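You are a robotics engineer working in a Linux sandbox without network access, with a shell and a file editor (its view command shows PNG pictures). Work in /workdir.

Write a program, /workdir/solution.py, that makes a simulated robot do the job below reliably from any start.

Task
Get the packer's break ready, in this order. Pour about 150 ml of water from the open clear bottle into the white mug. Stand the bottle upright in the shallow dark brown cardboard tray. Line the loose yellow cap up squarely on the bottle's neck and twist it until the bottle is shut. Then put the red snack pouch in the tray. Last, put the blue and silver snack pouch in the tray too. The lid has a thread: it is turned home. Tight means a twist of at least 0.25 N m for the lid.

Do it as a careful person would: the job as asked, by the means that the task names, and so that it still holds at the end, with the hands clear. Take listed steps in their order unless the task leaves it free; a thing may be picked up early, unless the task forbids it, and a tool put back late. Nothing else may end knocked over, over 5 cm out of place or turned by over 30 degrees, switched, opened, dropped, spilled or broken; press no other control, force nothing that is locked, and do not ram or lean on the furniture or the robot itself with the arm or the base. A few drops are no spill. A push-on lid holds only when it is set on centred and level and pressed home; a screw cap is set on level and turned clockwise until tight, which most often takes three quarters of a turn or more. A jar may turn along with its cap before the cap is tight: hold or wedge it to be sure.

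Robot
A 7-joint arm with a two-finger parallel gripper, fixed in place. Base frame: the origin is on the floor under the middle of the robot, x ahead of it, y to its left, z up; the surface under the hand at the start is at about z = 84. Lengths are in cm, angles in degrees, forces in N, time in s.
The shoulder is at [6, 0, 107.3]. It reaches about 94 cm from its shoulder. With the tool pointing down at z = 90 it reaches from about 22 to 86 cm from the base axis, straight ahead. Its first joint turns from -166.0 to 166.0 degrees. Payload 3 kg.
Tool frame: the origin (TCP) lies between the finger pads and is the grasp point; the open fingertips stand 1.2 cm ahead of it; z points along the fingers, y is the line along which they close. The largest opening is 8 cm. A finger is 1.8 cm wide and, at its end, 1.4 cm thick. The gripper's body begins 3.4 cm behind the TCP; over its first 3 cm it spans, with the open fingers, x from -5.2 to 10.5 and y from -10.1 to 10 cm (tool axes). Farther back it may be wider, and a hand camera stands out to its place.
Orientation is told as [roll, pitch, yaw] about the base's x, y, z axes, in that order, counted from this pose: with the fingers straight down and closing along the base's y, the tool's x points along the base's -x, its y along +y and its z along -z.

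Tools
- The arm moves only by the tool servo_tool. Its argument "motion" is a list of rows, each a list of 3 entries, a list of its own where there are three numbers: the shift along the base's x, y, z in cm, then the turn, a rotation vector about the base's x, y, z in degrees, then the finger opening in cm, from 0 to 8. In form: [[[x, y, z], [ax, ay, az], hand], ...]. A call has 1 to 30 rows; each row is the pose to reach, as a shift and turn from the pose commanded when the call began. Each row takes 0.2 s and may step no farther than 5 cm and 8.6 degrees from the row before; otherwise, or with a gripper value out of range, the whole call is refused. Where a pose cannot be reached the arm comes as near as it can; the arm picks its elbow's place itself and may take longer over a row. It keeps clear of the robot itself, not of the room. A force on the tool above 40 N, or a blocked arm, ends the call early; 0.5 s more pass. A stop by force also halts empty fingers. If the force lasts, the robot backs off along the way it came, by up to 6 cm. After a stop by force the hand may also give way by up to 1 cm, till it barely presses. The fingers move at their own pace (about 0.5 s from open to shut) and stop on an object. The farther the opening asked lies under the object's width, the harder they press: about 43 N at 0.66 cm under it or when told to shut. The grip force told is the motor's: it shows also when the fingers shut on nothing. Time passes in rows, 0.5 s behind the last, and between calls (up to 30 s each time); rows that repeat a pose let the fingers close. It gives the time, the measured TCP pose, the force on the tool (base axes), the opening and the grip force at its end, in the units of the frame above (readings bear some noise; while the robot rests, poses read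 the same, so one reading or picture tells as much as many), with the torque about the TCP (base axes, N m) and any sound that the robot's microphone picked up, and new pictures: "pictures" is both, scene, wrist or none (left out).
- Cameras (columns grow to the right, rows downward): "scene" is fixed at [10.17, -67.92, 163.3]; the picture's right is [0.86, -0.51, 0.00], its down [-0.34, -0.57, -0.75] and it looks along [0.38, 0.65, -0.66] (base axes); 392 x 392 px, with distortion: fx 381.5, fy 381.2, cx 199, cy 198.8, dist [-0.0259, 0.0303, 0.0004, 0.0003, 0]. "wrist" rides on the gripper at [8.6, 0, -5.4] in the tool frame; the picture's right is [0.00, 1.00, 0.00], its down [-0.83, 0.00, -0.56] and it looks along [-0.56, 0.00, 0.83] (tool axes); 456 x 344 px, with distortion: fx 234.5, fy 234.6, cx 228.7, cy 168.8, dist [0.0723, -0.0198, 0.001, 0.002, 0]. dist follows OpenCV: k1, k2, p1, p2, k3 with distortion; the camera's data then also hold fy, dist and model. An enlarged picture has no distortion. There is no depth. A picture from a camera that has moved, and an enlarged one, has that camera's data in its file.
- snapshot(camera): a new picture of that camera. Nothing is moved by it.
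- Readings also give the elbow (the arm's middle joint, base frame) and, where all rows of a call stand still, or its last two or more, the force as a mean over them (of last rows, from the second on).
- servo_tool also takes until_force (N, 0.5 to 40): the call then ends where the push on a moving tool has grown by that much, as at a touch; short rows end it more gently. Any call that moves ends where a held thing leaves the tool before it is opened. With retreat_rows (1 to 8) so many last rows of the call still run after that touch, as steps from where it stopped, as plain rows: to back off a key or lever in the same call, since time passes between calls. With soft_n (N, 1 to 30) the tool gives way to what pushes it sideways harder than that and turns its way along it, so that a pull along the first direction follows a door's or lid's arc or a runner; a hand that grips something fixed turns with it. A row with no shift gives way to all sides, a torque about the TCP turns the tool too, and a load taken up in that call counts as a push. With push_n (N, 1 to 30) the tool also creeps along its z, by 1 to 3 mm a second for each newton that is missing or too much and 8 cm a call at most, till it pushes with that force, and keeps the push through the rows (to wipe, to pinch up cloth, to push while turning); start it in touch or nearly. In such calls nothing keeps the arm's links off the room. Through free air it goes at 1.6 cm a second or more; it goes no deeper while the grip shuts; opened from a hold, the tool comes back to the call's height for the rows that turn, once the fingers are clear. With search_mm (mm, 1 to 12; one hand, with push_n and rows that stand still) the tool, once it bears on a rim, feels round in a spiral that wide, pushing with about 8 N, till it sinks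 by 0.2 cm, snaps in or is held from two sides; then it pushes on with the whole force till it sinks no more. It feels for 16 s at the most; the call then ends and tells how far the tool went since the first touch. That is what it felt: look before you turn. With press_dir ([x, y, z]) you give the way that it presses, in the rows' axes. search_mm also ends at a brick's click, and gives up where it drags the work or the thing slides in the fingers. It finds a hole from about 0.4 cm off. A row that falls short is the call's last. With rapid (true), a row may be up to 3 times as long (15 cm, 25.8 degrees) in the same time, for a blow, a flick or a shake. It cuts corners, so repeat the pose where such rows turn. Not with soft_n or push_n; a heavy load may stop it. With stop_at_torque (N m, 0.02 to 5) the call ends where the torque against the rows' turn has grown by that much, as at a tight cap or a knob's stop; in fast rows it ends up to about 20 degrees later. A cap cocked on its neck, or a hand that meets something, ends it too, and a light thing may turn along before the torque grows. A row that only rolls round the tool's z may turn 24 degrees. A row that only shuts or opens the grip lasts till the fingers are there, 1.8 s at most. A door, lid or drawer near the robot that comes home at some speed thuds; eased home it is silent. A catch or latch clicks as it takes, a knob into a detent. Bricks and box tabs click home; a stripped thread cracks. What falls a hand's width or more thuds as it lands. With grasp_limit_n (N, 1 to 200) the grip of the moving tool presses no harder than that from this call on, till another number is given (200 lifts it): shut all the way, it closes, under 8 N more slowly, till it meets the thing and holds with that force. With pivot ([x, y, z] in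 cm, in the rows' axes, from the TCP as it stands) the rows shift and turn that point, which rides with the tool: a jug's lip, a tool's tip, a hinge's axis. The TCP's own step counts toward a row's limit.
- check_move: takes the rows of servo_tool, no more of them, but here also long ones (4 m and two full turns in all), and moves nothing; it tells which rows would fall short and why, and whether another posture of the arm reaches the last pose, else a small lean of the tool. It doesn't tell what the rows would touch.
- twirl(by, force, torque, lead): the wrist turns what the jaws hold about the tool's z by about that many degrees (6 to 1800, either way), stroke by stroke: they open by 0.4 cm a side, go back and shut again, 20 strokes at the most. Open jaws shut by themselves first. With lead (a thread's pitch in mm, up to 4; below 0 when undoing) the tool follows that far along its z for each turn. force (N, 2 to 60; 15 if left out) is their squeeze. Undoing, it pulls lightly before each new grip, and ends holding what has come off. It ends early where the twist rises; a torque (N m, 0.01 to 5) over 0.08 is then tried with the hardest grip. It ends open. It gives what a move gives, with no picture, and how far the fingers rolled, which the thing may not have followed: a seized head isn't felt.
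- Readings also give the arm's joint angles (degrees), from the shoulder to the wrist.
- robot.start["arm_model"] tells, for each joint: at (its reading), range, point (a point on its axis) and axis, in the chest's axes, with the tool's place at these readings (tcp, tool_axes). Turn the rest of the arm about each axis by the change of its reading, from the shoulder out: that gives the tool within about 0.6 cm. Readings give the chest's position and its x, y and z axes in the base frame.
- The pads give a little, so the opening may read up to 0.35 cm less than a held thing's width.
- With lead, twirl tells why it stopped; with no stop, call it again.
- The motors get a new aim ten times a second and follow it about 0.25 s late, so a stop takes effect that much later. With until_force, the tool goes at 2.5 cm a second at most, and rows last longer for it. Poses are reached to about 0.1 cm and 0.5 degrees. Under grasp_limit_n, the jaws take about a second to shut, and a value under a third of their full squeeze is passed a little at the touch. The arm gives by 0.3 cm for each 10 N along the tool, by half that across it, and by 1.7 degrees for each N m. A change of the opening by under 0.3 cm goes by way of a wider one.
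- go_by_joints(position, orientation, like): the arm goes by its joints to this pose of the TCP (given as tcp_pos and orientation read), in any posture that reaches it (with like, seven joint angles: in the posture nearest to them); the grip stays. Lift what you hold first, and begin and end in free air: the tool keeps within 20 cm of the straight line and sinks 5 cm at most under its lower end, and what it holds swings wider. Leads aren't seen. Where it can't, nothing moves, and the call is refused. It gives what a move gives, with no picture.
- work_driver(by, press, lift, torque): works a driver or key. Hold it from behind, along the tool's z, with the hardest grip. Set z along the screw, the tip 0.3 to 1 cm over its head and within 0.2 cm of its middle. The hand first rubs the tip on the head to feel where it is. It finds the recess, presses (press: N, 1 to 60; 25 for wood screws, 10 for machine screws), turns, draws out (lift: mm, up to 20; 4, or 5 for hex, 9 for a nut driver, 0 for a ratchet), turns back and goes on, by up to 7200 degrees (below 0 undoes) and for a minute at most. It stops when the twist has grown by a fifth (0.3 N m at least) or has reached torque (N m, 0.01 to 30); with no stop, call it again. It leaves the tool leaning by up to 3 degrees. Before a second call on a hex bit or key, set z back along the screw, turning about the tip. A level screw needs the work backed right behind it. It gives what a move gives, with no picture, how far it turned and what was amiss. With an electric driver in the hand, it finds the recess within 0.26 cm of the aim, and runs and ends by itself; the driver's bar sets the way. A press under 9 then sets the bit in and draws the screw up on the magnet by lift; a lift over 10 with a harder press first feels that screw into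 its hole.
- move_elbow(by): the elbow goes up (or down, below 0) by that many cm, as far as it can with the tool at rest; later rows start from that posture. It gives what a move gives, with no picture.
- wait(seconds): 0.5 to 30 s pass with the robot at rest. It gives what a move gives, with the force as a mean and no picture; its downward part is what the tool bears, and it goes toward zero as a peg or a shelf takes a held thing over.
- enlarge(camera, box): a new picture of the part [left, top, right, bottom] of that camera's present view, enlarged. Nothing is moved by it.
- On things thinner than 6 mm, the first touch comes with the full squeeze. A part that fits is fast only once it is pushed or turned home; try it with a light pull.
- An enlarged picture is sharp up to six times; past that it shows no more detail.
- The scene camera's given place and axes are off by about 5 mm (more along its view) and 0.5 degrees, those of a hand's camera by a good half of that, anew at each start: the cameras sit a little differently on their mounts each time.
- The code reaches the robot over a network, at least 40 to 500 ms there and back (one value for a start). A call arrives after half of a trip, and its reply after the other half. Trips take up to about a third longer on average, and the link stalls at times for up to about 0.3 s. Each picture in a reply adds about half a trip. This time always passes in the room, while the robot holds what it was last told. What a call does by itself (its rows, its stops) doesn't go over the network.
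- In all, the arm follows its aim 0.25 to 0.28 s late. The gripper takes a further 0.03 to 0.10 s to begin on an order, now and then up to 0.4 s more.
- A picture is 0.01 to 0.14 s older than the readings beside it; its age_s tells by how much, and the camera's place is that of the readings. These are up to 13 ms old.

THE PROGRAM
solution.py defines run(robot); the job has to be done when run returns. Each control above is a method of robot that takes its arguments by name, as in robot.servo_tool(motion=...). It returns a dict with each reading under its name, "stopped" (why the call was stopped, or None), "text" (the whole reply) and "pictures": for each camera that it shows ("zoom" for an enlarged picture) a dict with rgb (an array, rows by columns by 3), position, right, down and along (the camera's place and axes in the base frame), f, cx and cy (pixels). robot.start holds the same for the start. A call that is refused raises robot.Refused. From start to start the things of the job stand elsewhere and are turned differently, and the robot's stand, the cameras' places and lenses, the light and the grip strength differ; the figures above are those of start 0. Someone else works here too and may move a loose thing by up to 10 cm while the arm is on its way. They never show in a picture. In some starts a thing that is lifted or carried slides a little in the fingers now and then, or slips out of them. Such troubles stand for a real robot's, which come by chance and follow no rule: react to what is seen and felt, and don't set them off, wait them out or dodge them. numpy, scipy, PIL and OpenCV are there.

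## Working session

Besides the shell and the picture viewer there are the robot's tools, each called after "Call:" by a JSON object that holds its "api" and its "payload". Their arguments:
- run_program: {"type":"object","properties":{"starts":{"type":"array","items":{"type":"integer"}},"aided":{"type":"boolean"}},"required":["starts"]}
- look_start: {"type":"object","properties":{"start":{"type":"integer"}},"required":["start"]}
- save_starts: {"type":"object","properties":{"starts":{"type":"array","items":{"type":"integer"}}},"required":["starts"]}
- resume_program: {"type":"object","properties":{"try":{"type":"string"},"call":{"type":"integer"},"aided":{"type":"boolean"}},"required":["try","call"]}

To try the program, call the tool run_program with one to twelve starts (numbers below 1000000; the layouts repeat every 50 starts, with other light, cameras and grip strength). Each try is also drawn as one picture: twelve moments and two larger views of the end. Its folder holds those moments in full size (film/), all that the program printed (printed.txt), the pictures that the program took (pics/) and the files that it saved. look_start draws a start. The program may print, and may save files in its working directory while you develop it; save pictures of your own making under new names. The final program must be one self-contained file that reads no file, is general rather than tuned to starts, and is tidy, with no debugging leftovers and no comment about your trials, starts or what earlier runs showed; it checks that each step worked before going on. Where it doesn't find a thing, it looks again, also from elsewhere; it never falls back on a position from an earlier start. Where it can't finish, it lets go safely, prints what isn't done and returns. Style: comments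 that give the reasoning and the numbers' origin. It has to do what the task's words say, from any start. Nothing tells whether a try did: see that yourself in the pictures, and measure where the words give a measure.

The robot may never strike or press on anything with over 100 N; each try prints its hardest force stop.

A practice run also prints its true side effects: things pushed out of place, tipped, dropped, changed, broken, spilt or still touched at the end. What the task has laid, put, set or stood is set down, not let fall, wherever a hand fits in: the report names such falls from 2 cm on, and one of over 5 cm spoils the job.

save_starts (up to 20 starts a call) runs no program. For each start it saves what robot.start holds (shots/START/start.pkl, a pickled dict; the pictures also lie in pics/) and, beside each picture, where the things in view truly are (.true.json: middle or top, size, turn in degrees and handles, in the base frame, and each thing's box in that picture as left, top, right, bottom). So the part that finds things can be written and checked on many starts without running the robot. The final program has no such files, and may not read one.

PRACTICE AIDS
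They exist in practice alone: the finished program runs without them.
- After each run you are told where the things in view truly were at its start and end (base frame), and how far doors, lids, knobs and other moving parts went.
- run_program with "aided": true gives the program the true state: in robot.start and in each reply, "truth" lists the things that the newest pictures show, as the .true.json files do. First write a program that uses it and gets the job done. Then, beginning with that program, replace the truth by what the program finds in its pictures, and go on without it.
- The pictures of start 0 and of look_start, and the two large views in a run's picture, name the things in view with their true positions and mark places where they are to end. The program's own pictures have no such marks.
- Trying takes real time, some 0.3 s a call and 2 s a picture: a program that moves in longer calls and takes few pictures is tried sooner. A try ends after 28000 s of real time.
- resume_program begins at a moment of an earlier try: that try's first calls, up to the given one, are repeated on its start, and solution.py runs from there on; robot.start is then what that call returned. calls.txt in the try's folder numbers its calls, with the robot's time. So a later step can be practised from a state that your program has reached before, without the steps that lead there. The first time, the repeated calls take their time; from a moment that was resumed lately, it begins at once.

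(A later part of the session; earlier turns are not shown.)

```bash
cd /workdir && wc -l src/* dev/*.py && cat src/p0_head*
```

```text
   106 src/p0_head.py
   280 src/p1_see.py
   297 src/p2_plan.py
   199 src/p3_ways.py
    58 src/p4_arm.py
   213 src/p5_skills.py
   214 src/p6_job.py
    17 dev/aid.py
    46 dev/base.py
     6 dev/build.py
    18 dev/common.py
    27 dev/e_pouch.py
    25 dev/e_pouch2.py
    26 dev/e_survey.py
   151 dev/exp_wedge.py
    67 dev/hook.py
    82 dev/k.py
    36 dev/kin0.py
    20 dev/mklay.py
    16 dev/mkmap.py
    13 dev/mont.py
    28 dev/pt.py
     7 dev/t1.py
    12 dev/t2.py
     6 dev/t3.py
    37 dev/t4.py
    54 dev/t5.py
    29 dev/t6.py
    36 dev/t7.py
    37 dev/t8.py
    13 dev/top.py
    27 dev/vt.py
    17 dev/x.py
  2220 total
"""Get the packer's break ready.

Lengths are in cm, angles in degrees, forces in N, all in the robot's base frame.
"""
import copy
import warnings
from collections import namedtuple
from operator import itemgetter

import cv2
import numpy as np
from scipy import ndimage
from scipy.optimize import minimize
from scipy.spatial.transform import Rotation

# ------------------------------------------------------------------ the things, as measured

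BENCH = 84.0                                # height of the bench top, from the robot's data
BOTTLE_RADIUS, BOTTLE_HEIGHT = 3.2, 21.3
RING_RADIUS, RING_HEIGHT = 1.46, 19.85      # the yellow seal ring that stays on the neck
MUG_RADIUS, MUG_HEIGHT = 3.9, 9.5
TRAY_HALF = np.array([10.0, 6.5])           # half its length and width, outside
TRAY_HEIGHT, TRAY_CARD = 5.5, 0.4           # floor and walls are of the same card
CAP_RADIUS, CAP_HEIGHT = 1.6, 1.3
# A pouch is a stack of ovals that ends in a seam along its own x, bent over toward its -y.
# Each row: height, x and y of the middle, half width, half thickness.
POUCH_SLICES = {
    'red': np.array([[0, 0.15, 0, 3.05, 2.3], [5.5, 0.3, 0.1, 2.55, 2.0], [8.5, 0.35, -0.2, 2.85, 2.05],
                     [11.5, 0.15, -1.0, 3.0, 1.2], [13.9, -0.3, -1.55, 2.9, 0.4]]),
    'blue': np.array([[0, -0.2, 0, 2.6, 2.2], [4.5, -0.3, 0, 2.6, 2.2], [7.3, -0.3, -0.5, 2.65, 1.75],
                      [9.3, 0, -0.9, 2.9, 1.35], [10.9, 0.3, -1.75, 2.9, 0.35]])}
POUCH_WAIST = {'red': 7.2, 'blue': 5.0}     # up to here a pouch keeps its thickness


class Trouble(Exception):
    """A step cannot be carried out as things stand."""


# ------------------------------------------------------------------ geometry

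UP = np.array([0.0, 0.0, 1.0])
FINGERS_DOWN = np.diag([-1.0, 1.0, -1.0])   # the tool's axes at orientation [0, 0, 0]


def turn(axis, degrees):
    """Rotation matrices about axis 0, 1 or 2, for one angle or an array of them."""
    angle = np.radians(np.asarray(degrees, float))
    i, j = (axis + 1) % 3, (axis + 2) % 3
    matrix = np.zeros(angle.shape + (3, 3))
    matrix[..., axis, axis] = 1
    matrix[..., i, i] = matrix[..., j, j] = np.cos(angle)
    matrix[..., j, i] = np.sin(angle)
    matrix[..., i, j] = -np.sin(angle)
    return matrix


def turn_by(vector):
    return Rotation.from_rotvec(np.radians(vector)).as_matrix()


def turn_between(start, end):
    """The rotation vector, in base axes, that takes the axes `start` to `end`."""
    return np.degrees(Rotation.from_matrix(end @ np.swapaxes(start, -1, -2)).as_rotvec())


def length(vectors):
    return np.linalg.norm(vectors, axis=-1)


def heading(degrees):
    """Level unit vectors."""
    return turn(2, degrees)[..., 0]


def circle(radius, height=0.0, count=24):
    return radius * heading(np.arange(count) * 360 / count) + height * UP


def place_at(foot, yaw=0.0, tip=0.0):
    """A thing's place: its foot's x, y and z, its yaw, and how far it is tipped about its own x."""
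    return np.array([*foot[:3], yaw, tip])


def axes_of(place):
    return turn(2, place[..., 3]) @ turn(0, place[..., 4])


def placed(points, place):
    """Where a thing's own points are when it has this place, or each of many places."""
    return points @ np.swapaxes(axes_of(place), -1, -2) + place[..., None, :3]


def ramp(value, zero_at, one_at):
    return np.clip((value - zero_at) / (one_at - zero_at), 0, 1)


def pouch_skin(name, heights, grown=0.0):
    """Points round a pouch at these heights, `grown` cm outside its skin."""
    slices = POUCH_SLICES[name]
    rings = []
    for z in heights:
        x, y, wide, thick = (np.interp(z, slices[:, 0], column) for column in slices.T[1:])
        rings.append(circle(1, count=14) * np.maximum([wide + grown, thick + grown, 0], 0) + [x, y, z])
    return np.concatenate(rings)
```

```bash
cd /workdir && cat src/p1_see*
```

```text
# ------------------------------------------------------------------ pictures

# The wrist camera on the hand, from the robot's data: its place, and its right, down and along.
CAMERA_AT = np.array([8.64, 0.0, -5.39])
CAMERA_AXES = np.array([[0, 1, 0], [-0.8269, 0, -0.5624], [-0.5624, 0, 0.8269]])


def grey_of(pictures):
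    """What grey looks like to a camera: floor, fingers and robot make up its pale pixels."""
    rgb = np.concatenate([picture['rgb'][::3, ::3].reshape(-1, 3) for picture in pictures]).astype(float)
    grey = np.median(rgb[(rgb.min(1) > 0.65 * rgb.max(1)) & (rgb.max(1) > np.median(rgb))], axis=0)
    return grey / grey[1]


def through_lens(picture, seen):
    """Pixels of points that are given in a camera's own axes."""
    depth = np.maximum(seen[..., 2], 0.01)
    x, y = seen[..., 0] / depth, seen[..., 1] / depth
    k1, k2, p1, p2 = picture.get('dist', np.zeros(4))[:4]
    x, y = np.clip(x, -9, 9), np.clip(y, -9, 9)
    r2 = np.minimum(x * x + y * y, 2.5)     # beyond the corners the polynomial would fold back
    gain = 1 + k1 * r2 + k2 * r2 * r2
    u = picture['f'] * (x * gain + 2 * p1 * x * y + p2 * (r2 + 2 * x * x))
    v = picture.get('fy', picture['f']) * (y * gain + 2 * p2 * x * y + p1 * (r2 + 2 * y * y))
    return np.stack([u + picture['cx'], v + picture['cy']], axis=-1) - 0.5     # to pixel centres


def sample(image, pixels):
    """Values between the pixels; NaN outside the picture."""
    return ndimage.map_coordinates(image, [pixels[..., 1], pixels[..., 0]], order=1, cval=np.nan)


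def climb(score, start, steps):
    """The parameters near `start` with the highest score."""
    simplex = np.vstack([start, start + np.diag(steps)])
    return minimize(lambda x: -score(x), start, method='Nelder-Mead',
                    options={'initial_simplex': simplex, 'xatol': 0.002, 'fatol': 1e-4}).x


def camera_seat(pictures):
    """How the wrist camera sits off its stated place: [right, down, along, roll].

    It is off by more than the cap has play on the neck. The open hand's dark pads stay
    put while the bench goes by, so the median picture shows them as a sharp target.
    """
    shade = np.median([np.log(picture['rgb'].mean(-1) + 8) for picture in pictures], axis=0)
    pad = np.array([[0.98, 4, 1.15], [0.98, 4.93, 1.15], [0.98, 4.93, -0.3],
                    [-0.98, 4.93, -0.3], [-0.98, 4, -0.3]])     # its outline, in tool axes
    corners = (np.array([pad, pad[::-1] * [1, -1, 1]]) - CAMERA_AT) @ CAMERA_AXES.T
    along = np.linspace(0.15, 0.85, 8)[:, None, None, None]

    def contrast(seat, image, gap):
        pixels = through_lens(pictures[0], (corners - seat[:3]) @ turn(2, seat[3]))
        edges = np.diff(pixels, axis=1)
        outward = gap * edges[..., ::-1] * [1, -1] / length(edges)[..., None]
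        points = pixels[:, :-1] + along * edges
        return np.nan_to_num(np.tanh(sample(image, points + outward) - sample(image, points - outward))).mean()

    seat = np.zeros(4)
    for gap in (8, 4, 2, 1):                # pixels: from coarse to fine
        image = cv2.GaussianBlur(shade, (0, 0), 0.7 * gap)
        seat = climb(lambda s: contrast(s, image, gap), seat, [0.03 * gap] * 3 + [0.3])
    return seat


class View:
    """A picture, its camera's true pose, and how much each pixel looks like each paint."""

    def __init__(self, picture, grey, seat=np.zeros(4)):
        axes = np.array([picture['right'], picture['down'], picture['along']])
        self.picture = picture
        self.position = picture['position'] + seat[:3] @ axes
        self.axes = turn(2, -seat[3]) @ axes
        # Colours are freed of the camera's cast and scaled so that the wood's red is 1.
        rgb = cv2.GaussianBlur((picture['rgb'] / grey).astype(np.float32), (0, 0), 0.5)
        wood = rgb[..., 0][rgb[..., 0] > 2.5 * rgb[..., 2] + 15]
        self.rgb = rgb / float(np.median(wood) if wood.size > 2000 else 1.5 * rgb.mean())
        self.clear = np.ones(rgb.shape[:2], np.uint8)

        r, g, b = np.moveaxis(self.rgb, -1, 0)
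        value, pale = self.rgb.max(-1), self.rgb.min(-1)
        chroma = value - pale
        saturation = chroma / (value + 0.02)
        hue = np.degrees(np.arctan2(0.866 * (g - b), r - (g + b) / 2))
        # The wood has hue 35 at saturation 0.88 and gets redder where glare pales it.
        # Tint counts from that line: wood 0 +- 2, tray 8, cap and cream 10 to 19, red -27.
        tint = hue - 35.2 - 21 * (saturation - 0.88)
        yellowish = ramp(tint, 3, 9) * ramp(tint, 32, 24)
        red = ramp(tint, -8, -16) * ramp(tint, -60, -45) * ramp(saturation, 0.35, 0.55)
        cream = yellowish * ramp(saturation, 0.12, 0.2) * ramp(saturation, 0.75, 0.6)
        self.paints = {
            'yellow': yellowish * np.minimum(chroma, 0.8) / 0.8,
            'cap': yellowish * np.maximum(ramp(chroma, 0.6, 0.85),
                                          ramp(saturation, 0.55, 0.7) * ramp(value, 0.3, 0.5)),
            'white': np.log(pale + 0.4) * ramp(saturation, 0.45, 0.2).clip(pale < 0.6, 1),
            'grey': ramp(saturation, 0.4, 0.2),
            'card': ramp(saturation, 0.72, 0.52) * ramp(saturation, 0.12, 0.22)
            * ramp(value, 1.15, 0.9) * ramp(tint, 20, 15),
            'red': red,
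            'red or cream': cv2.morphologyEx(np.maximum(red, cream), cv2.MORPH_CLOSE, np.ones((3, 3))),
            'blue': ramp((b - r) / (value + 0.1), 0.1, 0.3) * ramp((g - r) / (value + 0.1), 0.05, 0.15)}

    def pixels(self, points):
        return through_lens(self.picture, (points - self.position) @ self.axes.T)

    def hide(self, points):
        """Leave out what lies behind a convex body, such as a finger or what the hand holds."""
        outline = cv2.convexHull(self.pixels(points).round().astype(np.int32))
        cv2.fillConvexPoly(self.clear, outline, 0)
        for paint in self.paints.values():
            paint[self.clear == 0] = np.nan

    def read(self, paint, points):
        return sample(self.paints[paint], self.pixels(points))


def finger_corners(opening):
    """Two convex bodies, in tool axes, that cover the fingers with 2 mm to spare."""
    finger = np.array([[x, opening / 2 + y, z] for x in (-1.2, 1.2)
                       for y, z in ((-0.3, 1.3), (1.6, 1.3), (-0.3, -0.6), (0.6, -3.4), (3.0, -3.4))])
    return [finger, finger * [1, -1, 1]]


def outline_of(name):
    """Points, in its own axes, of a convex body that covers a carried thing."""
    if name in POUCH_SLICES:
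        return pouch_skin(name, POUCH_SLICES[name][:, 0], 0.5)
    rings = {'bottle': ((3.4, 0), (3.4, 14), (1.8, BOTTLE_HEIGHT)), 'cap': ((1.9, 0), (1.9, CAP_HEIGHT))}
    return np.concatenate([circle(*ring) for ring in rings[name]])


# ------------------------------------------------------------------ finding the things
# Each *_match takes a view, an array of places and a gap in cm. It returns, for each place,
# a row of probes that are near 1 where the picture agrees and NaN where it shows nothing.

def outline_match(view, paint, places, gap, edge, outward, height):
    """Paint just inside an upright prism's outline and none just outside.

    Where a wall faces the camera the outline is its foot, elsewhere its top.
    """
    edge, outward = placed(edge, places), placed(outward, places * [0, 0, 0, 1, 1])
    edge[..., 2] += height * (((view.position - edge) * outward).sum(-1) < 0)
    return view.read(paint, edge - gap * outward) - view.read(paint, edge + gap * outward)


def ridge_match(view, paint, places, gap, radius, height):
    """By how much a level circle has more of a paint than its inner and outer side."""
    inner, on, outer = (view.read(paint, placed(circle(radius + side, height), places))
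                        for side in (-gap, 0, gap))
    return on - inner, on - outer


def cap_match(view, places, gap):
    return outline_match(view, 'cap', places, gap, circle(CAP_RADIUS), circle(1), CAP_HEIGHT)


def tray_match(view, places, gap):
    outward = np.repeat(circle(1, count=4), 9, axis=0)
    edge = outward + np.cross(UP, outward) * np.tile(np.linspace(-0.9, 0.9, 9), 4)[:, None]
    return outline_match(view, 'card', places, gap, edge * [*TRAY_HALF, 0], outward, TRAY_HEIGHT)


def bottle_match(view, places, gap):
    """The clear bottle is known by its yellow ring."""
    return 2 * np.minimum(*ridge_match(view, 'yellow', places, 0.45, RING_RADIUS, RING_HEIGHT))


def band_match(view, places, gap):
    """The same ring from close beside it, where it is a band 4 mm high."""
    toward = view.position - places[:, :3]
    places = places.copy()
    places[:, 3] = np.degrees(np.arctan2(toward[:, 1], toward[:, 0]))
    edge = np.repeat(RING_RADIUS * heading([-75, -45, -15, 15, 45, 75]), 2, axis=0) + RING_HEIGHT * UP
    outward = np.array([[0, -1, 0]] * 2 + [UP, -UP] * 4 + [[0, 1, 0]] * 2)
    edge += 0.2 * outward * UP
    return (view.read('cap', placed(edge - min(gap, 0.2) * outward, places))
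            - view.read('cap', placed(edge + gap * outward, places)))


def mug_match(view, places, gap):
    """A bright rim round a colourless inside, and a handle, which gives the yaw."""
    rim = np.tanh(sum(ridge_match(view, 'white', places, 0.55, MUG_RADIUS - 0.22, MUG_HEIGHT - 0.1)))
    inside = view.read('grey', placed(circle(2.5, MUG_HEIGHT), places))
    handle = np.array([[x, 0, 7.5] for x in (5.0, 5.7, 6.4)])
    left, on, right = (view.read('white', placed(handle + [0, y, 0], places)) for y in (-1.3, 0, 1.3))
    return np.hstack([rim * inside, np.tanh(on - np.maximum(left, right))])


def skin_match(view, paint, places, gap, name, heights):
    """Paint all over a pouch's skin and as little as can be round it."""
    inner = view.read(paint, placed(pouch_skin(name, heights, -gap), places))
    outer = view.read(paint, placed(pouch_skin(name, heights, gap), places))
    return 2 * inner - 1.6 * outer


def red_match(view, places, gap):
    band = view.read('red', placed(pouch_skin('red', (1, 7), -0.5), places))
    return np.hstack([skin_match(view, 'red or cream', places, gap, 'red', (0.5, 3, 6, 9, 11, 12.5, 13.5)), band])


def blue_match(view, places, gap):
    return skin_match(view, 'blue', places, gap, 'blue', (7.6, 8.6, 9.6, 10.6))


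# How a thing is found. Seen from above, at `height` over its foot, it has `paint` at the
# radii `on` and none at the radii `off`. That gives its place to within `spread`; `match`
# then fits it, over so many `yaws`, and must reach `enough`.
Looks = namedtuple('Looks', 'paint height on off spread yaws match enough')
LOOKS = {
    'bottle': Looks('yellow', RING_HEIGHT, [1.5], [0.9, 2.1], 0.4, 1, bottle_match, 0.33),
    'mug': Looks('white', MUG_HEIGHT, [3.7], [3.0, 4.4], 0.5, 4, mug_match, 0.4),
    'tray': Looks('card', 4.0, [2, 4, 6], [13, 15], 4.0, 2, tray_match, 0.4),
    'cap': Looks('cap', 0.7, [0.5, 1.2], [2.6], 0.8, 1, cap_match, 0.4),
    'red': Looks('red', 5.0, [1, 2, 3], [7], 3.2, 4, red_match, 0.6),
    'blue': Looks('blue', 9.0, [0.7, 1.5], [5], 2.4, 4, blue_match, 0.6)}


def likely_spots(views, looks, centre, reach, count):
    """The best few [x, y] within reach of centre, from all views laid onto one level plane."""
    cell = 0.25
    span = np.arange(-reach - max(looks.off), reach + max(looks.off), cell)
    plane = centre + np.stack(np.meshgrid(span, span, [looks.height], indexing='ij'), -1)[:, :, 0]
    total, seen = np.zeros((2,) + plane.shape[:2])
    for view in views:
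        paint = view.read(looks.paint, plane)
        total += np.nan_to_num(paint)
        seen += np.isfinite(paint)
    size = int(max(looks.off) / cell) + 1
    radius = cell * np.hypot(*np.mgrid[-size:size + 1, -size:size + 1])
    on, off = (sum(abs(radius - r) < 0.7 * cell for r in radii) for radii in (looks.on, looks.off))
    response = cv2.filter2D(total / np.maximum(seen, min(len(views), 3)), -1, on / on.sum() - off / off.sum())
    peaks = (response == ndimage.maximum_filter(response, size)) & (response > 0.01)
    peaks &= length((plane - centre)[..., :2]) < reach
    return plane[peaks][np.argsort(-response[peaks])[:count], :2]


def fit(views, looks, place):
    """The best place near this one and its score, by a grid that shrinks round the best."""
    def scores(places, gap):
        probes = np.hstack([looks.match(view, places, gap) for view in views])
        # A thing that is mostly out of sight must not win by a few lucky probes.
        least = 0.7 * probes.shape[1] / np.sqrt(len(views))
        return np.nansum(probes, 1) / np.maximum(np.isfinite(probes).sum(1), least)

    shifts = np.linspace(-looks.spread, looks.spread, 9)
    step, swing = looks.spread / 4, 10.0
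    turns = swing * np.arange(-4, 5) if looks.yaws > 1 else [0]
    for _ in range(8):
        places = place + np.stack(np.meshgrid(shifts, shifts, 0, turns, 0), -1).reshape(-1, 5)
        score = scores(places, max(step, 0.3))
        place = places[score.argmax()]
        step, swing = 0.6 * step, 0.6 * swing
        shifts = step * np.arange(-2, 3)
        turns = swing * np.arange(-2, 3) if looks.yaws > 1 else [0]
    return place, score.max()


def locate(views, name, centre, reach):
    """The place at which the views show a thing within reach of a foot point, or None."""
    looks = LOOKS[name]
    found = [(None, looks.enough)]
    for spot in likely_spots(views, looks, centre, reach, 3):
        nearest = sorted(views, key=lambda view: length(view.position[:2] - spot))[:5]
        found += [fit(nearest, looks, place_at([*spot, centre[2]], 90 * k)) for k in range(looks.yaws)]
    return max(found, key=itemgetter(1))[0]


def locate_in_hand(view, match, place, reach):
    """The place of a round thing between the fingers, or None. Its size tells its distance."""
    def scores(places, gap):
        probes = match(view, places, gap)
        return np.nansum(probes, 1) / np.maximum(np.isfinite(probes).sum(1), probes.shape[1] / 2)

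    shifts, step = np.linspace(-reach, reach, 17), reach / 8
    for _ in range(7):
        places = place + np.stack(np.meshgrid(shifts, shifts, shifts, 0, 0), -1).reshape(-1, 5)
        score = scores(places, max(step, 0.06))
        place, step = places[score.argmax()], 0.6 * step
        shifts = step * np.arange(-3, 4)
    return place if score.max() > 0.35 else None
```

```bash
cd /workdir && cat src/p2_plan.py
```

```text
# ------------------------------------------------------------------ the arm's build
# Lengths and ranges are those of robot.start['arm_model'].

SHOULDER = np.array([6.0, 0.0, 107.3])
UPPER_ARM, FOREARM, HAND = np.array([[8.25, 0, 31.6], [-8.25, 0, 38.4], [-8.8, 0, 20.7]])
JOINT_AXES = (2, 1, 2, 1, 2, 1, 2)
# Narrowed for joint 4, which stretches the arm straight at 27, and for joint 6, which folds
# the hand onto the forearm.
JOINT_LOW, JOINT_HIGH = np.array([[-164, -99, -164, 27, -164, -33, -209], [164, 99, 164, 174, 164, 155, 119]])


def arm_frames(joints):
    """Elbow, wrist, TCP and the axes behind each joint, for any array of postures."""
    frames = [turn(2, joints[..., 0])]
    for k in range(1, 7):
        frames.append(frames[-1] @ turn(JOINT_AXES[k], joints[..., k]))
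    elbow = SHOULDER + frames[2] @ UPPER_ARM
    wrist = elbow + frames[3] @ FOREARM
    return elbow, wrist, wrist + frames[5] @ HAND, frames


def postures(tcps, axes):
    """Postures that reach these poses, and for each the number of its pose.

    With joint 7 chosen, the wrist's distance gives joint 4, its direction as the hand
    sees it joints 5 and 6, and the turn that is left the three joints of the shoulder.
    """
    q7 = np.arange(JOINT_LOW[6] + 8, JOINT_HIGH[6], 9.0)
    sixth = axes[:, None] @ turn(2, -q7)
    wrist = tcps[:, None] - sixth @ HAND - SHOULDER
    upper, fore = length(UPPER_ARM), length(FOREARM)
    found = []
    with np.errstate(invalid='ignore', divide='ignore'):
        q4 = np.degrees(np.arccos((length(wrist) ** 2 - upper ** 2 - fore ** 2) / (2 * upper * fore))
                        + np.arccos(UPPER_ARM @ FOREARM / (upper * fore)))
        u = UPPER_ARM @ turn(1, q4) + FOREARM
        v = np.einsum('...ji,...j->...i', sixth, wrist)
        twist = np.degrees(np.arcsin(-v[..., 1] / u[..., 0]))
        for q5 in (twist, 180 - twist):
            q6 = np.degrees(np.arctan2(u[..., 0] * np.cos(np.radians(q5)), u[..., 2])
                            - np.arctan2(v[..., 0], v[..., 2]))
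            third = sixth @ turn(1, -q6) @ turn(2, -q5) @ turn(1, -q4)
            for side in (1, -1):
                shoulder = np.degrees([np.arctan2(side * third[..., 1, 2], side * third[..., 0, 2]),
                                       side * np.arccos(third[..., 2, 2]),
                                       np.arctan2(side * third[..., 2, 1], -side * third[..., 2, 0])])
                found.append(np.stack([*shoulder, q4, q5, q6, q7 + 0 * q4], axis=-1))
    middle = (JOINT_LOW + JOINT_HIGH) / 2
    joints = (np.concatenate(found, axis=1) - middle + 180) % 360 - 180 + middle
    # Both shoulder branches give the same shape of arm; the one that faces the work is kept.
    inside = ((joints > JOINT_LOW) & (joints < JOINT_HIGH)).all(-1) & (abs(joints[..., 2]) < 110)
    return joints[inside], np.nonzero(inside)[0]


def nudged(joints, tcps, axes):
    """Take postures to nearby poses by the least joint motion, as servo_tool does.

    Returns them with how far each still misses.
    """
    for _ in range(4):
        elbow, wrist, tcp, frames = arm_frames(joints)
        hinges = np.stack([frame[..., axis] for frame, axis in zip(frames, JOINT_AXES)], axis=1)
        levers = tcp[:, None] - np.stack(np.broadcast_arrays(*[SHOULDER] * 3, elbow, wrist, wrist, tcp), axis=1)
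        rates = np.concatenate([np.radians(np.cross(hinges, levers)), hinges], axis=-1)
        miss = np.hstack([tcps - tcp, turn_between(frames[6], axes)])
        change = rates @ np.linalg.solve(np.swapaxes(rates, 1, 2) @ rates + 1e-4 * np.eye(6), miss[..., None])
        joints = joints + np.clip(change[..., 0], -30, 30)
    return joints, length(miss)


def tool_axes(azimuth, lean, roll=180):
    """Fingers that lean from straight down toward an azimuth and close along a level line.

    At roll 180 the camera is on the upper side.
    """
    return turn(2, azimuth) @ turn(1, -np.asarray(lean)) @ turn(2, roll) @ FINGERS_DOWN


def hand_balls(opening):
    """Balls [x, y, z, radius] in tool axes that fill the fingers (the first four) and the hand."""
    fingers = [[0, side * (opening / 2 + y), z, radius]
               for side in (1, -1) for y, z, radius in ((0.7, 0.3, 1.0), (1.4, -1.9, 1.3))]
    palm = [[0, y, -5.4, 2.2] for y in np.linspace(-8.2, 8.2, 7)]
    back = [[0, y, -7.8, 3.1] for y in np.linspace(-7.2, 7.2, 5)]
    fittings = [[9.6, 0, -6.6, 2.1], [6.8, 0, -7.5, 1.3], [4.6, 0, -8.2, 1.3], [-3.6, 0, -5.8, 2.3]]
    wrist = [[0, 0, z, 5.0] for z in (-13.5, -18, -23)]
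    return np.array(fingers + palm + back + fittings + wrist)


# ------------------------------------------------------------------ the room

# Upright rounded blocks: [x, y, half length, half width, rounding, bottom, top].
ROBOT_BLOCKS = np.array([[6, 0, 0, 0, 9, 0, 114],           # the arm's base
                         [-15, 17, 0, 0, 3, 0, 150],        # the mast beside it
                         [-14, 17, 9, 11, 2, 144, 164]])    # and the mast's head
BLOCKS = {
    'bottle': [[0, 0, 0, 0, BOTTLE_RADIUS, 0, 15.5], [0, 0, 0, 0, 2.5, 0, 18], [0, 0, 0, 0, 1.7, 0, 22]],
    'mug': [[0, 0, 0, 0, MUG_RADIUS, 0, MUG_HEIGHT], [5, 0, 2, 0, 0.7, 0, 9]],
    'tray': [[s * 9.8, 0, 0, 6.3, 0.2, 0, TRAY_HEIGHT] for s in (1, -1)]
    + [[0, s * 6.3, 9.8, 0, 0.2, 0, TRAY_HEIGHT] for s in (1, -1)],
    'cap': [[0, 0, 0, 0, CAP_RADIUS, 0, CAP_HEIGHT]],
    'red': [[0.2, 0, 0.7, 0, 2.3, 0, 10], [0, -1.2, 2.2, 0, 1.1, 0, 14.1]],
    'blue': [[-0.2, 0, 0.4, 0, 2.3, 0, 8], [0, -1.2, 2.0, 0, 1.2, 0, 11]]}
# The same things as balls [x, y, z, radius], for when they are carried.
BALLS = {
    'bottle': [[0, 0, z, BOTTLE_RADIUS] for z in (2.4, 5, 8, 11, 13.5)] + [[0, 0, 17, 2.3], [0, 0, 20, 1.6]],
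    'cap': [[0, 0, 1, CAP_RADIUS]],
    'red': [[x, 0, z, 2.25] for x in (-0.6, 0.9) for z in (1.8, 5, 8)] + [[x, -1.2, 12.7, 1.3] for x in (-2, 0, 2)],
    'blue': [[x, 0, z, 2.25] for x in (-0.7, 0.2) for z in (1.8, 5)] + [[x, -1.1, 9.5, 1.4] for x in (-1.8, 0, 1.8)]}
MAP_CORNER, MAP_SIZE = np.array([-60, -120, BENCH]), (190, 240, 70)     # 1 cm cells round the reach

# What the hand holds: its foot and its own axes in tool axes, and the opening that took it.
Load = namedtuple('Load', 'name foot axes width')
# A way for the hand, pose by pose, and the posture in which to begin it.
Plan = namedtuple('Plan', 'cost way details joints')


def block_distance(points, blocks):
    blocks = np.asarray(blocks, float)
    points = points[..., None, :]
    level = length(np.maximum(abs(points[..., :2] - blocks[:, :2]) - blocks[:, 2:4], 0)) - blocks[:, 4]
    upright = np.maximum(blocks[:, 5] - points[..., 2], points[..., 2] - blocks[:, 6])
    return np.where((level > 0) & (upright > 0), np.hypot(level, upright), np.maximum(level, upright)).min(-1)


def stereo_points(left, right):
    """The surface points that two overlapping views both show."""
    focal, columns, rows = 235.0, 680, 480
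    base = right.position - left.position
    x = base / length(base)
    y = np.cross(left.axes[2] + right.axes[2], x)
    y /= length(y)
    # Both are redrawn as from parallel cameras. The matcher is blind in the first columns.
    v, u = np.mgrid[:rows, :columns]
    rays = ((u - columns / 2 - 50)[..., None] * x + (v - rows / 2)[..., None] * y) / focal + np.cross(x, y)
    images, clear = [], []
    for view in (left, right):
        pixels = view.pixels(view.position + rays).astype(np.float32)
        rgb = cv2.remap(view.rgb, pixels, None, cv2.INTER_LINEAR, borderMode=cv2.BORDER_REPLICATE)
        images.append(np.clip(110 * rgb, 0, 255).astype(np.uint8))
        clear.append(cv2.erode(cv2.remap(view.clear, pixels, None, cv2.INTER_NEAREST), np.ones((7, 7))) > 0)
    matcher = cv2.StereoSGBM_create(8, 112, 5, P1=600, P2=3000, disp12MaxDiff=1, preFilterCap=31,
                                    uniquenessRatio=12, speckleWindowSize=80, speckleRange=1,
                                    mode=cv2.STEREO_SGBM_MODE_HH)
    shift = matcher.compute(*images) / 16
    good = (shift > 8) & clear[0] & clear[1][v, np.clip(u - shift, 0, columns - 1).astype(int)]
    return left.position + rays[good] * focal * length(base) / shift[good, None]


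class Room:
    """Where things are, and which postures and ways keep clear of them."""

    def __init__(self):
        self.places = {}                    # of the job's things, but for the one in the hand
        self.clutter, self.mapped = np.full(MAP_SIZE, 99.0), False

    def supposing(self, **places):
        """The room as it would be with things at other places, or, for None, taken away."""
        room = copy.copy(self)
        room.places = {name: place for name, place in {**self.places, **places}.items() if place is not None}
        return room

    def map_clutter(self, views):
        """Distances to whatever else stands on the bench, by stereo along a row of views."""
        votes = np.zeros(MAP_SIZE, np.uint8)
        for pair in zip(views, views[1:]):
            points = stereo_points(*pair)
            points = points[self.thing_distance(points) > 3]
            cells = np.round(points - MAP_CORNER).astype(int)
            hit = np.zeros_like(votes)
            hit[tuple(cells[((cells >= 0) & (cells < MAP_SIZE)).all(1)].T)] = 1
            votes += ndimage.maximum_filter(hit, (1, 1, 3))
        # False matches don't repeat from pair to pair, or only in crumbs. The lowest cells
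        # are the bench itself.
        solid = (votes >= 2) & (np.arange(MAP_SIZE[2]) > 3)
        lumps = ndimage.label(solid, np.ones((3, 3, 3)))[0]
        solid &= np.bincount(lumps.ravel())[lumps] > 40
        solid = np.maximum.accumulate(solid[..., ::-1], axis=2)[..., ::-1]
        if solid.any():
            self.clutter, self.mapped = ndimage.distance_transform_edt(~solid) - 0.5, True

    def thing_distance(self, points, ignore=()):
        distance = np.full(points.shape[:-1], 99.0)
        for name, place in self.places.items():
            if name not in ignore:
                own = (points - place[:3]) @ axes_of(place)
                distance = np.minimum(distance, block_distance(own, BLOCKS[name]))
        return distance

    def crowding(self, centres, radii, ignore=(), off_bench=slice(None)):
        """How hemmed in each ball is: near 0 in the open, infinite at a touch."""
        room = np.minimum(self.thing_distance(centres, ignore), block_distance(centres, ROBOT_BLOCKS))
        room = np.minimum(room, ndimage.map_coordinates(
            self.clutter, np.moveaxis(centres - MAP_CORNER, -1, 0), order=1, mode='nearest'))
        room[:, off_bench] = np.minimum(room[:, off_bench], centres[:, off_bench, 2] - BENCH + 0.5)
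        room -= radii
        return np.where(room > 0.2, 3 * np.exp(-room.clip(0) / 0.9), np.inf)

    def hand_strain(self, tcps, axes, load=None, ignore=(), opening=8.0):
        balls = hand_balls(opening)
        own = len(balls)
        if load:
            carried = np.array(BALLS[load.name])
            balls = np.vstack([balls, np.c_[load.foot + carried[:, :3] @ load.axes.T, carried[:, 3]]])
            ignore = (*ignore, load.name)
        # Fingers and load may come down to the bench, and a graze by the load does the least harm.
        crowding = self.crowding(tcps[:, None] + balls[:, :3] @ np.swapaxes(axes, 1, 2), balls[:, 3],
                                 ignore, slice(4, own))
        return crowding[:, :own].sum(1) + crowding[:, own:].sum(1) / 2

    def arm_strain(self, joints):
        elbow, wrist, _, frames = arm_frames(joints)
        along, aside = frames[4][..., 2], frames[4][..., 1]
        # The forearm is thick at both ends and bows out to one side before the wrist.
        centres, radii = zip((elbow, 7.5), (elbow + 0.3 * (SHOULDER - elbow), 8), (wrist, 5.5),
                             (wrist + 7 * aside, 5.5), (wrist - 10 * along + 6 * aside, 4.5),
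                             (wrist - 20 * along, 6), (wrist - 29 * along, 6.5))
        play = np.minimum(joints - JOINT_LOW, JOINT_HIGH - joints)
        near_ends = np.where((play > 6).all(1), 3 * np.exp(-play.clip(0) / 10).sum(1), np.inf)
        return near_ends + self.crowding(np.stack(centres, axis=1), np.array(radii)).sum(1)

    def strain(self, joints, **hand):
        """How uneasy postures are, from what is near and from joints close to their ends."""
        _, _, tcps, frames = arm_frames(joints)
        return self.hand_strain(tcps, frames[6], **hand) + self.arm_strain(joints)

    def follow(self, joints, tcps, axes, **hand):
        """Run postures along their ways. Returns the worst strain and the last postures."""
        worst = np.zeros(len(joints))
        for k in range(tcps.shape[1]):
            before = joints
            joints, miss = nudged(joints, tcps[:, k], axes[:, k])
            worst = np.maximum(worst, self.strain(joints, **hand) + (abs(joints - before).max(1) / 25) ** 4)
            worst[miss > 0.3] = np.inf
        return worst, joints

    def plans(self, options, **hand):
        """Plans for the options (dislike, way, details) that can be run, the easiest first.

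        A way is tightest at its end, so postures are chosen there and run backward.
        """
        if not options:
            return []
        dislikes, ways, details = zip(*options)
        tcps, axes = (np.array([way[-1][part] for way in ways]) for part in (0, 1))
        cost = self.hand_strain(tcps, axes, **hand) + dislikes
        free = np.flatnonzero(np.isfinite(cost))
        joints, choice = postures(tcps[free], axes[free])
        choice = free[choice]
        cost = cost[choice] + self.arm_strain(joints)
        order = np.argsort(cost)[:np.isfinite(cost).sum()]
        keep = [k for number in np.unique(choice[order]) for k in order[choice[order] == number][:9:2]]
        if not keep:
            return []
        joints, choice = joints[keep], choice[keep]
        tcps, axes = (np.array([[pose[part] for pose in ways[k][::-1]] for k in choice]) for part in (0, 1))
        worst, joints = self.follow(joints, tcps, axes, **hand)
        cost = worst + np.array(dislikes)[choice]
        return [Plan(cost[k], ways[choice[k]], details[choice[k]], joints[k])
                for k in np.argsort(cost) if np.isfinite(cost[k])]

    def route(self, start, goal, load=None, opening=8.0):
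        """Postures to pass on the way to the goal, or None.

        The straight way of the joints is bent so that a load stays upright, and arched
        higher and higher until it is as clear as its ends.
        """
        limit = self.strain(np.array([start, goal]), load=load, opening=opening).clip(0, 30).max() + 1.0

        def up_of(frame):
            return frame @ load.axes[:, 2] if load else np.broadcast_to(UP, frame.shape[:2])

        def clear(a, b):
            joints = np.linspace(a, b, int(abs(b - a).max() / 2.5) + 2)[1:]
            level = up_of(arm_frames(joints)[3][6])[:, 2].min() > np.cos(np.radians(15))
            return level and self.strain(joints, load=load, opening=opening).max() < limit

        share = np.linspace(0, 1, 11)
        for arch in (0, 4, 8, 14, 22, 32):
            joints = start + share[:, None] * (goal - start)
            _, _, tcps, frames = arm_frames(joints)
            heights = np.interp(share, (0, 1), tcps[[0, -1], 2]) + arch * np.sin(np.pi * share).clip(0) ** 0.5
            rise = np.maximum(heights - tcps[:, 2], 0)[:, None] * UP
            up = up_of(frames[6])
            righting = np.cross(up, UP)
            righting *= (np.degrees(np.arccos(up[:, 2].clip(-1, 1))) / (length(righting) + 1e-9))[:, None]
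            for part in (0.25, 0.5, 0.75, 1):
                joints, _ = nudged(joints, tcps + part * rise, turn_by(part * righting) @ frames[6])
            stops = [0]
            while stops[-1] is not None and stops[-1] < 10:
                here = stops[-1]
                stops.append(next((k for k in range(10, here, -1) if clear(joints[here], joints[k])), None))
            if stops[-1]:
                return joints[stops[1:]]
        return None
```

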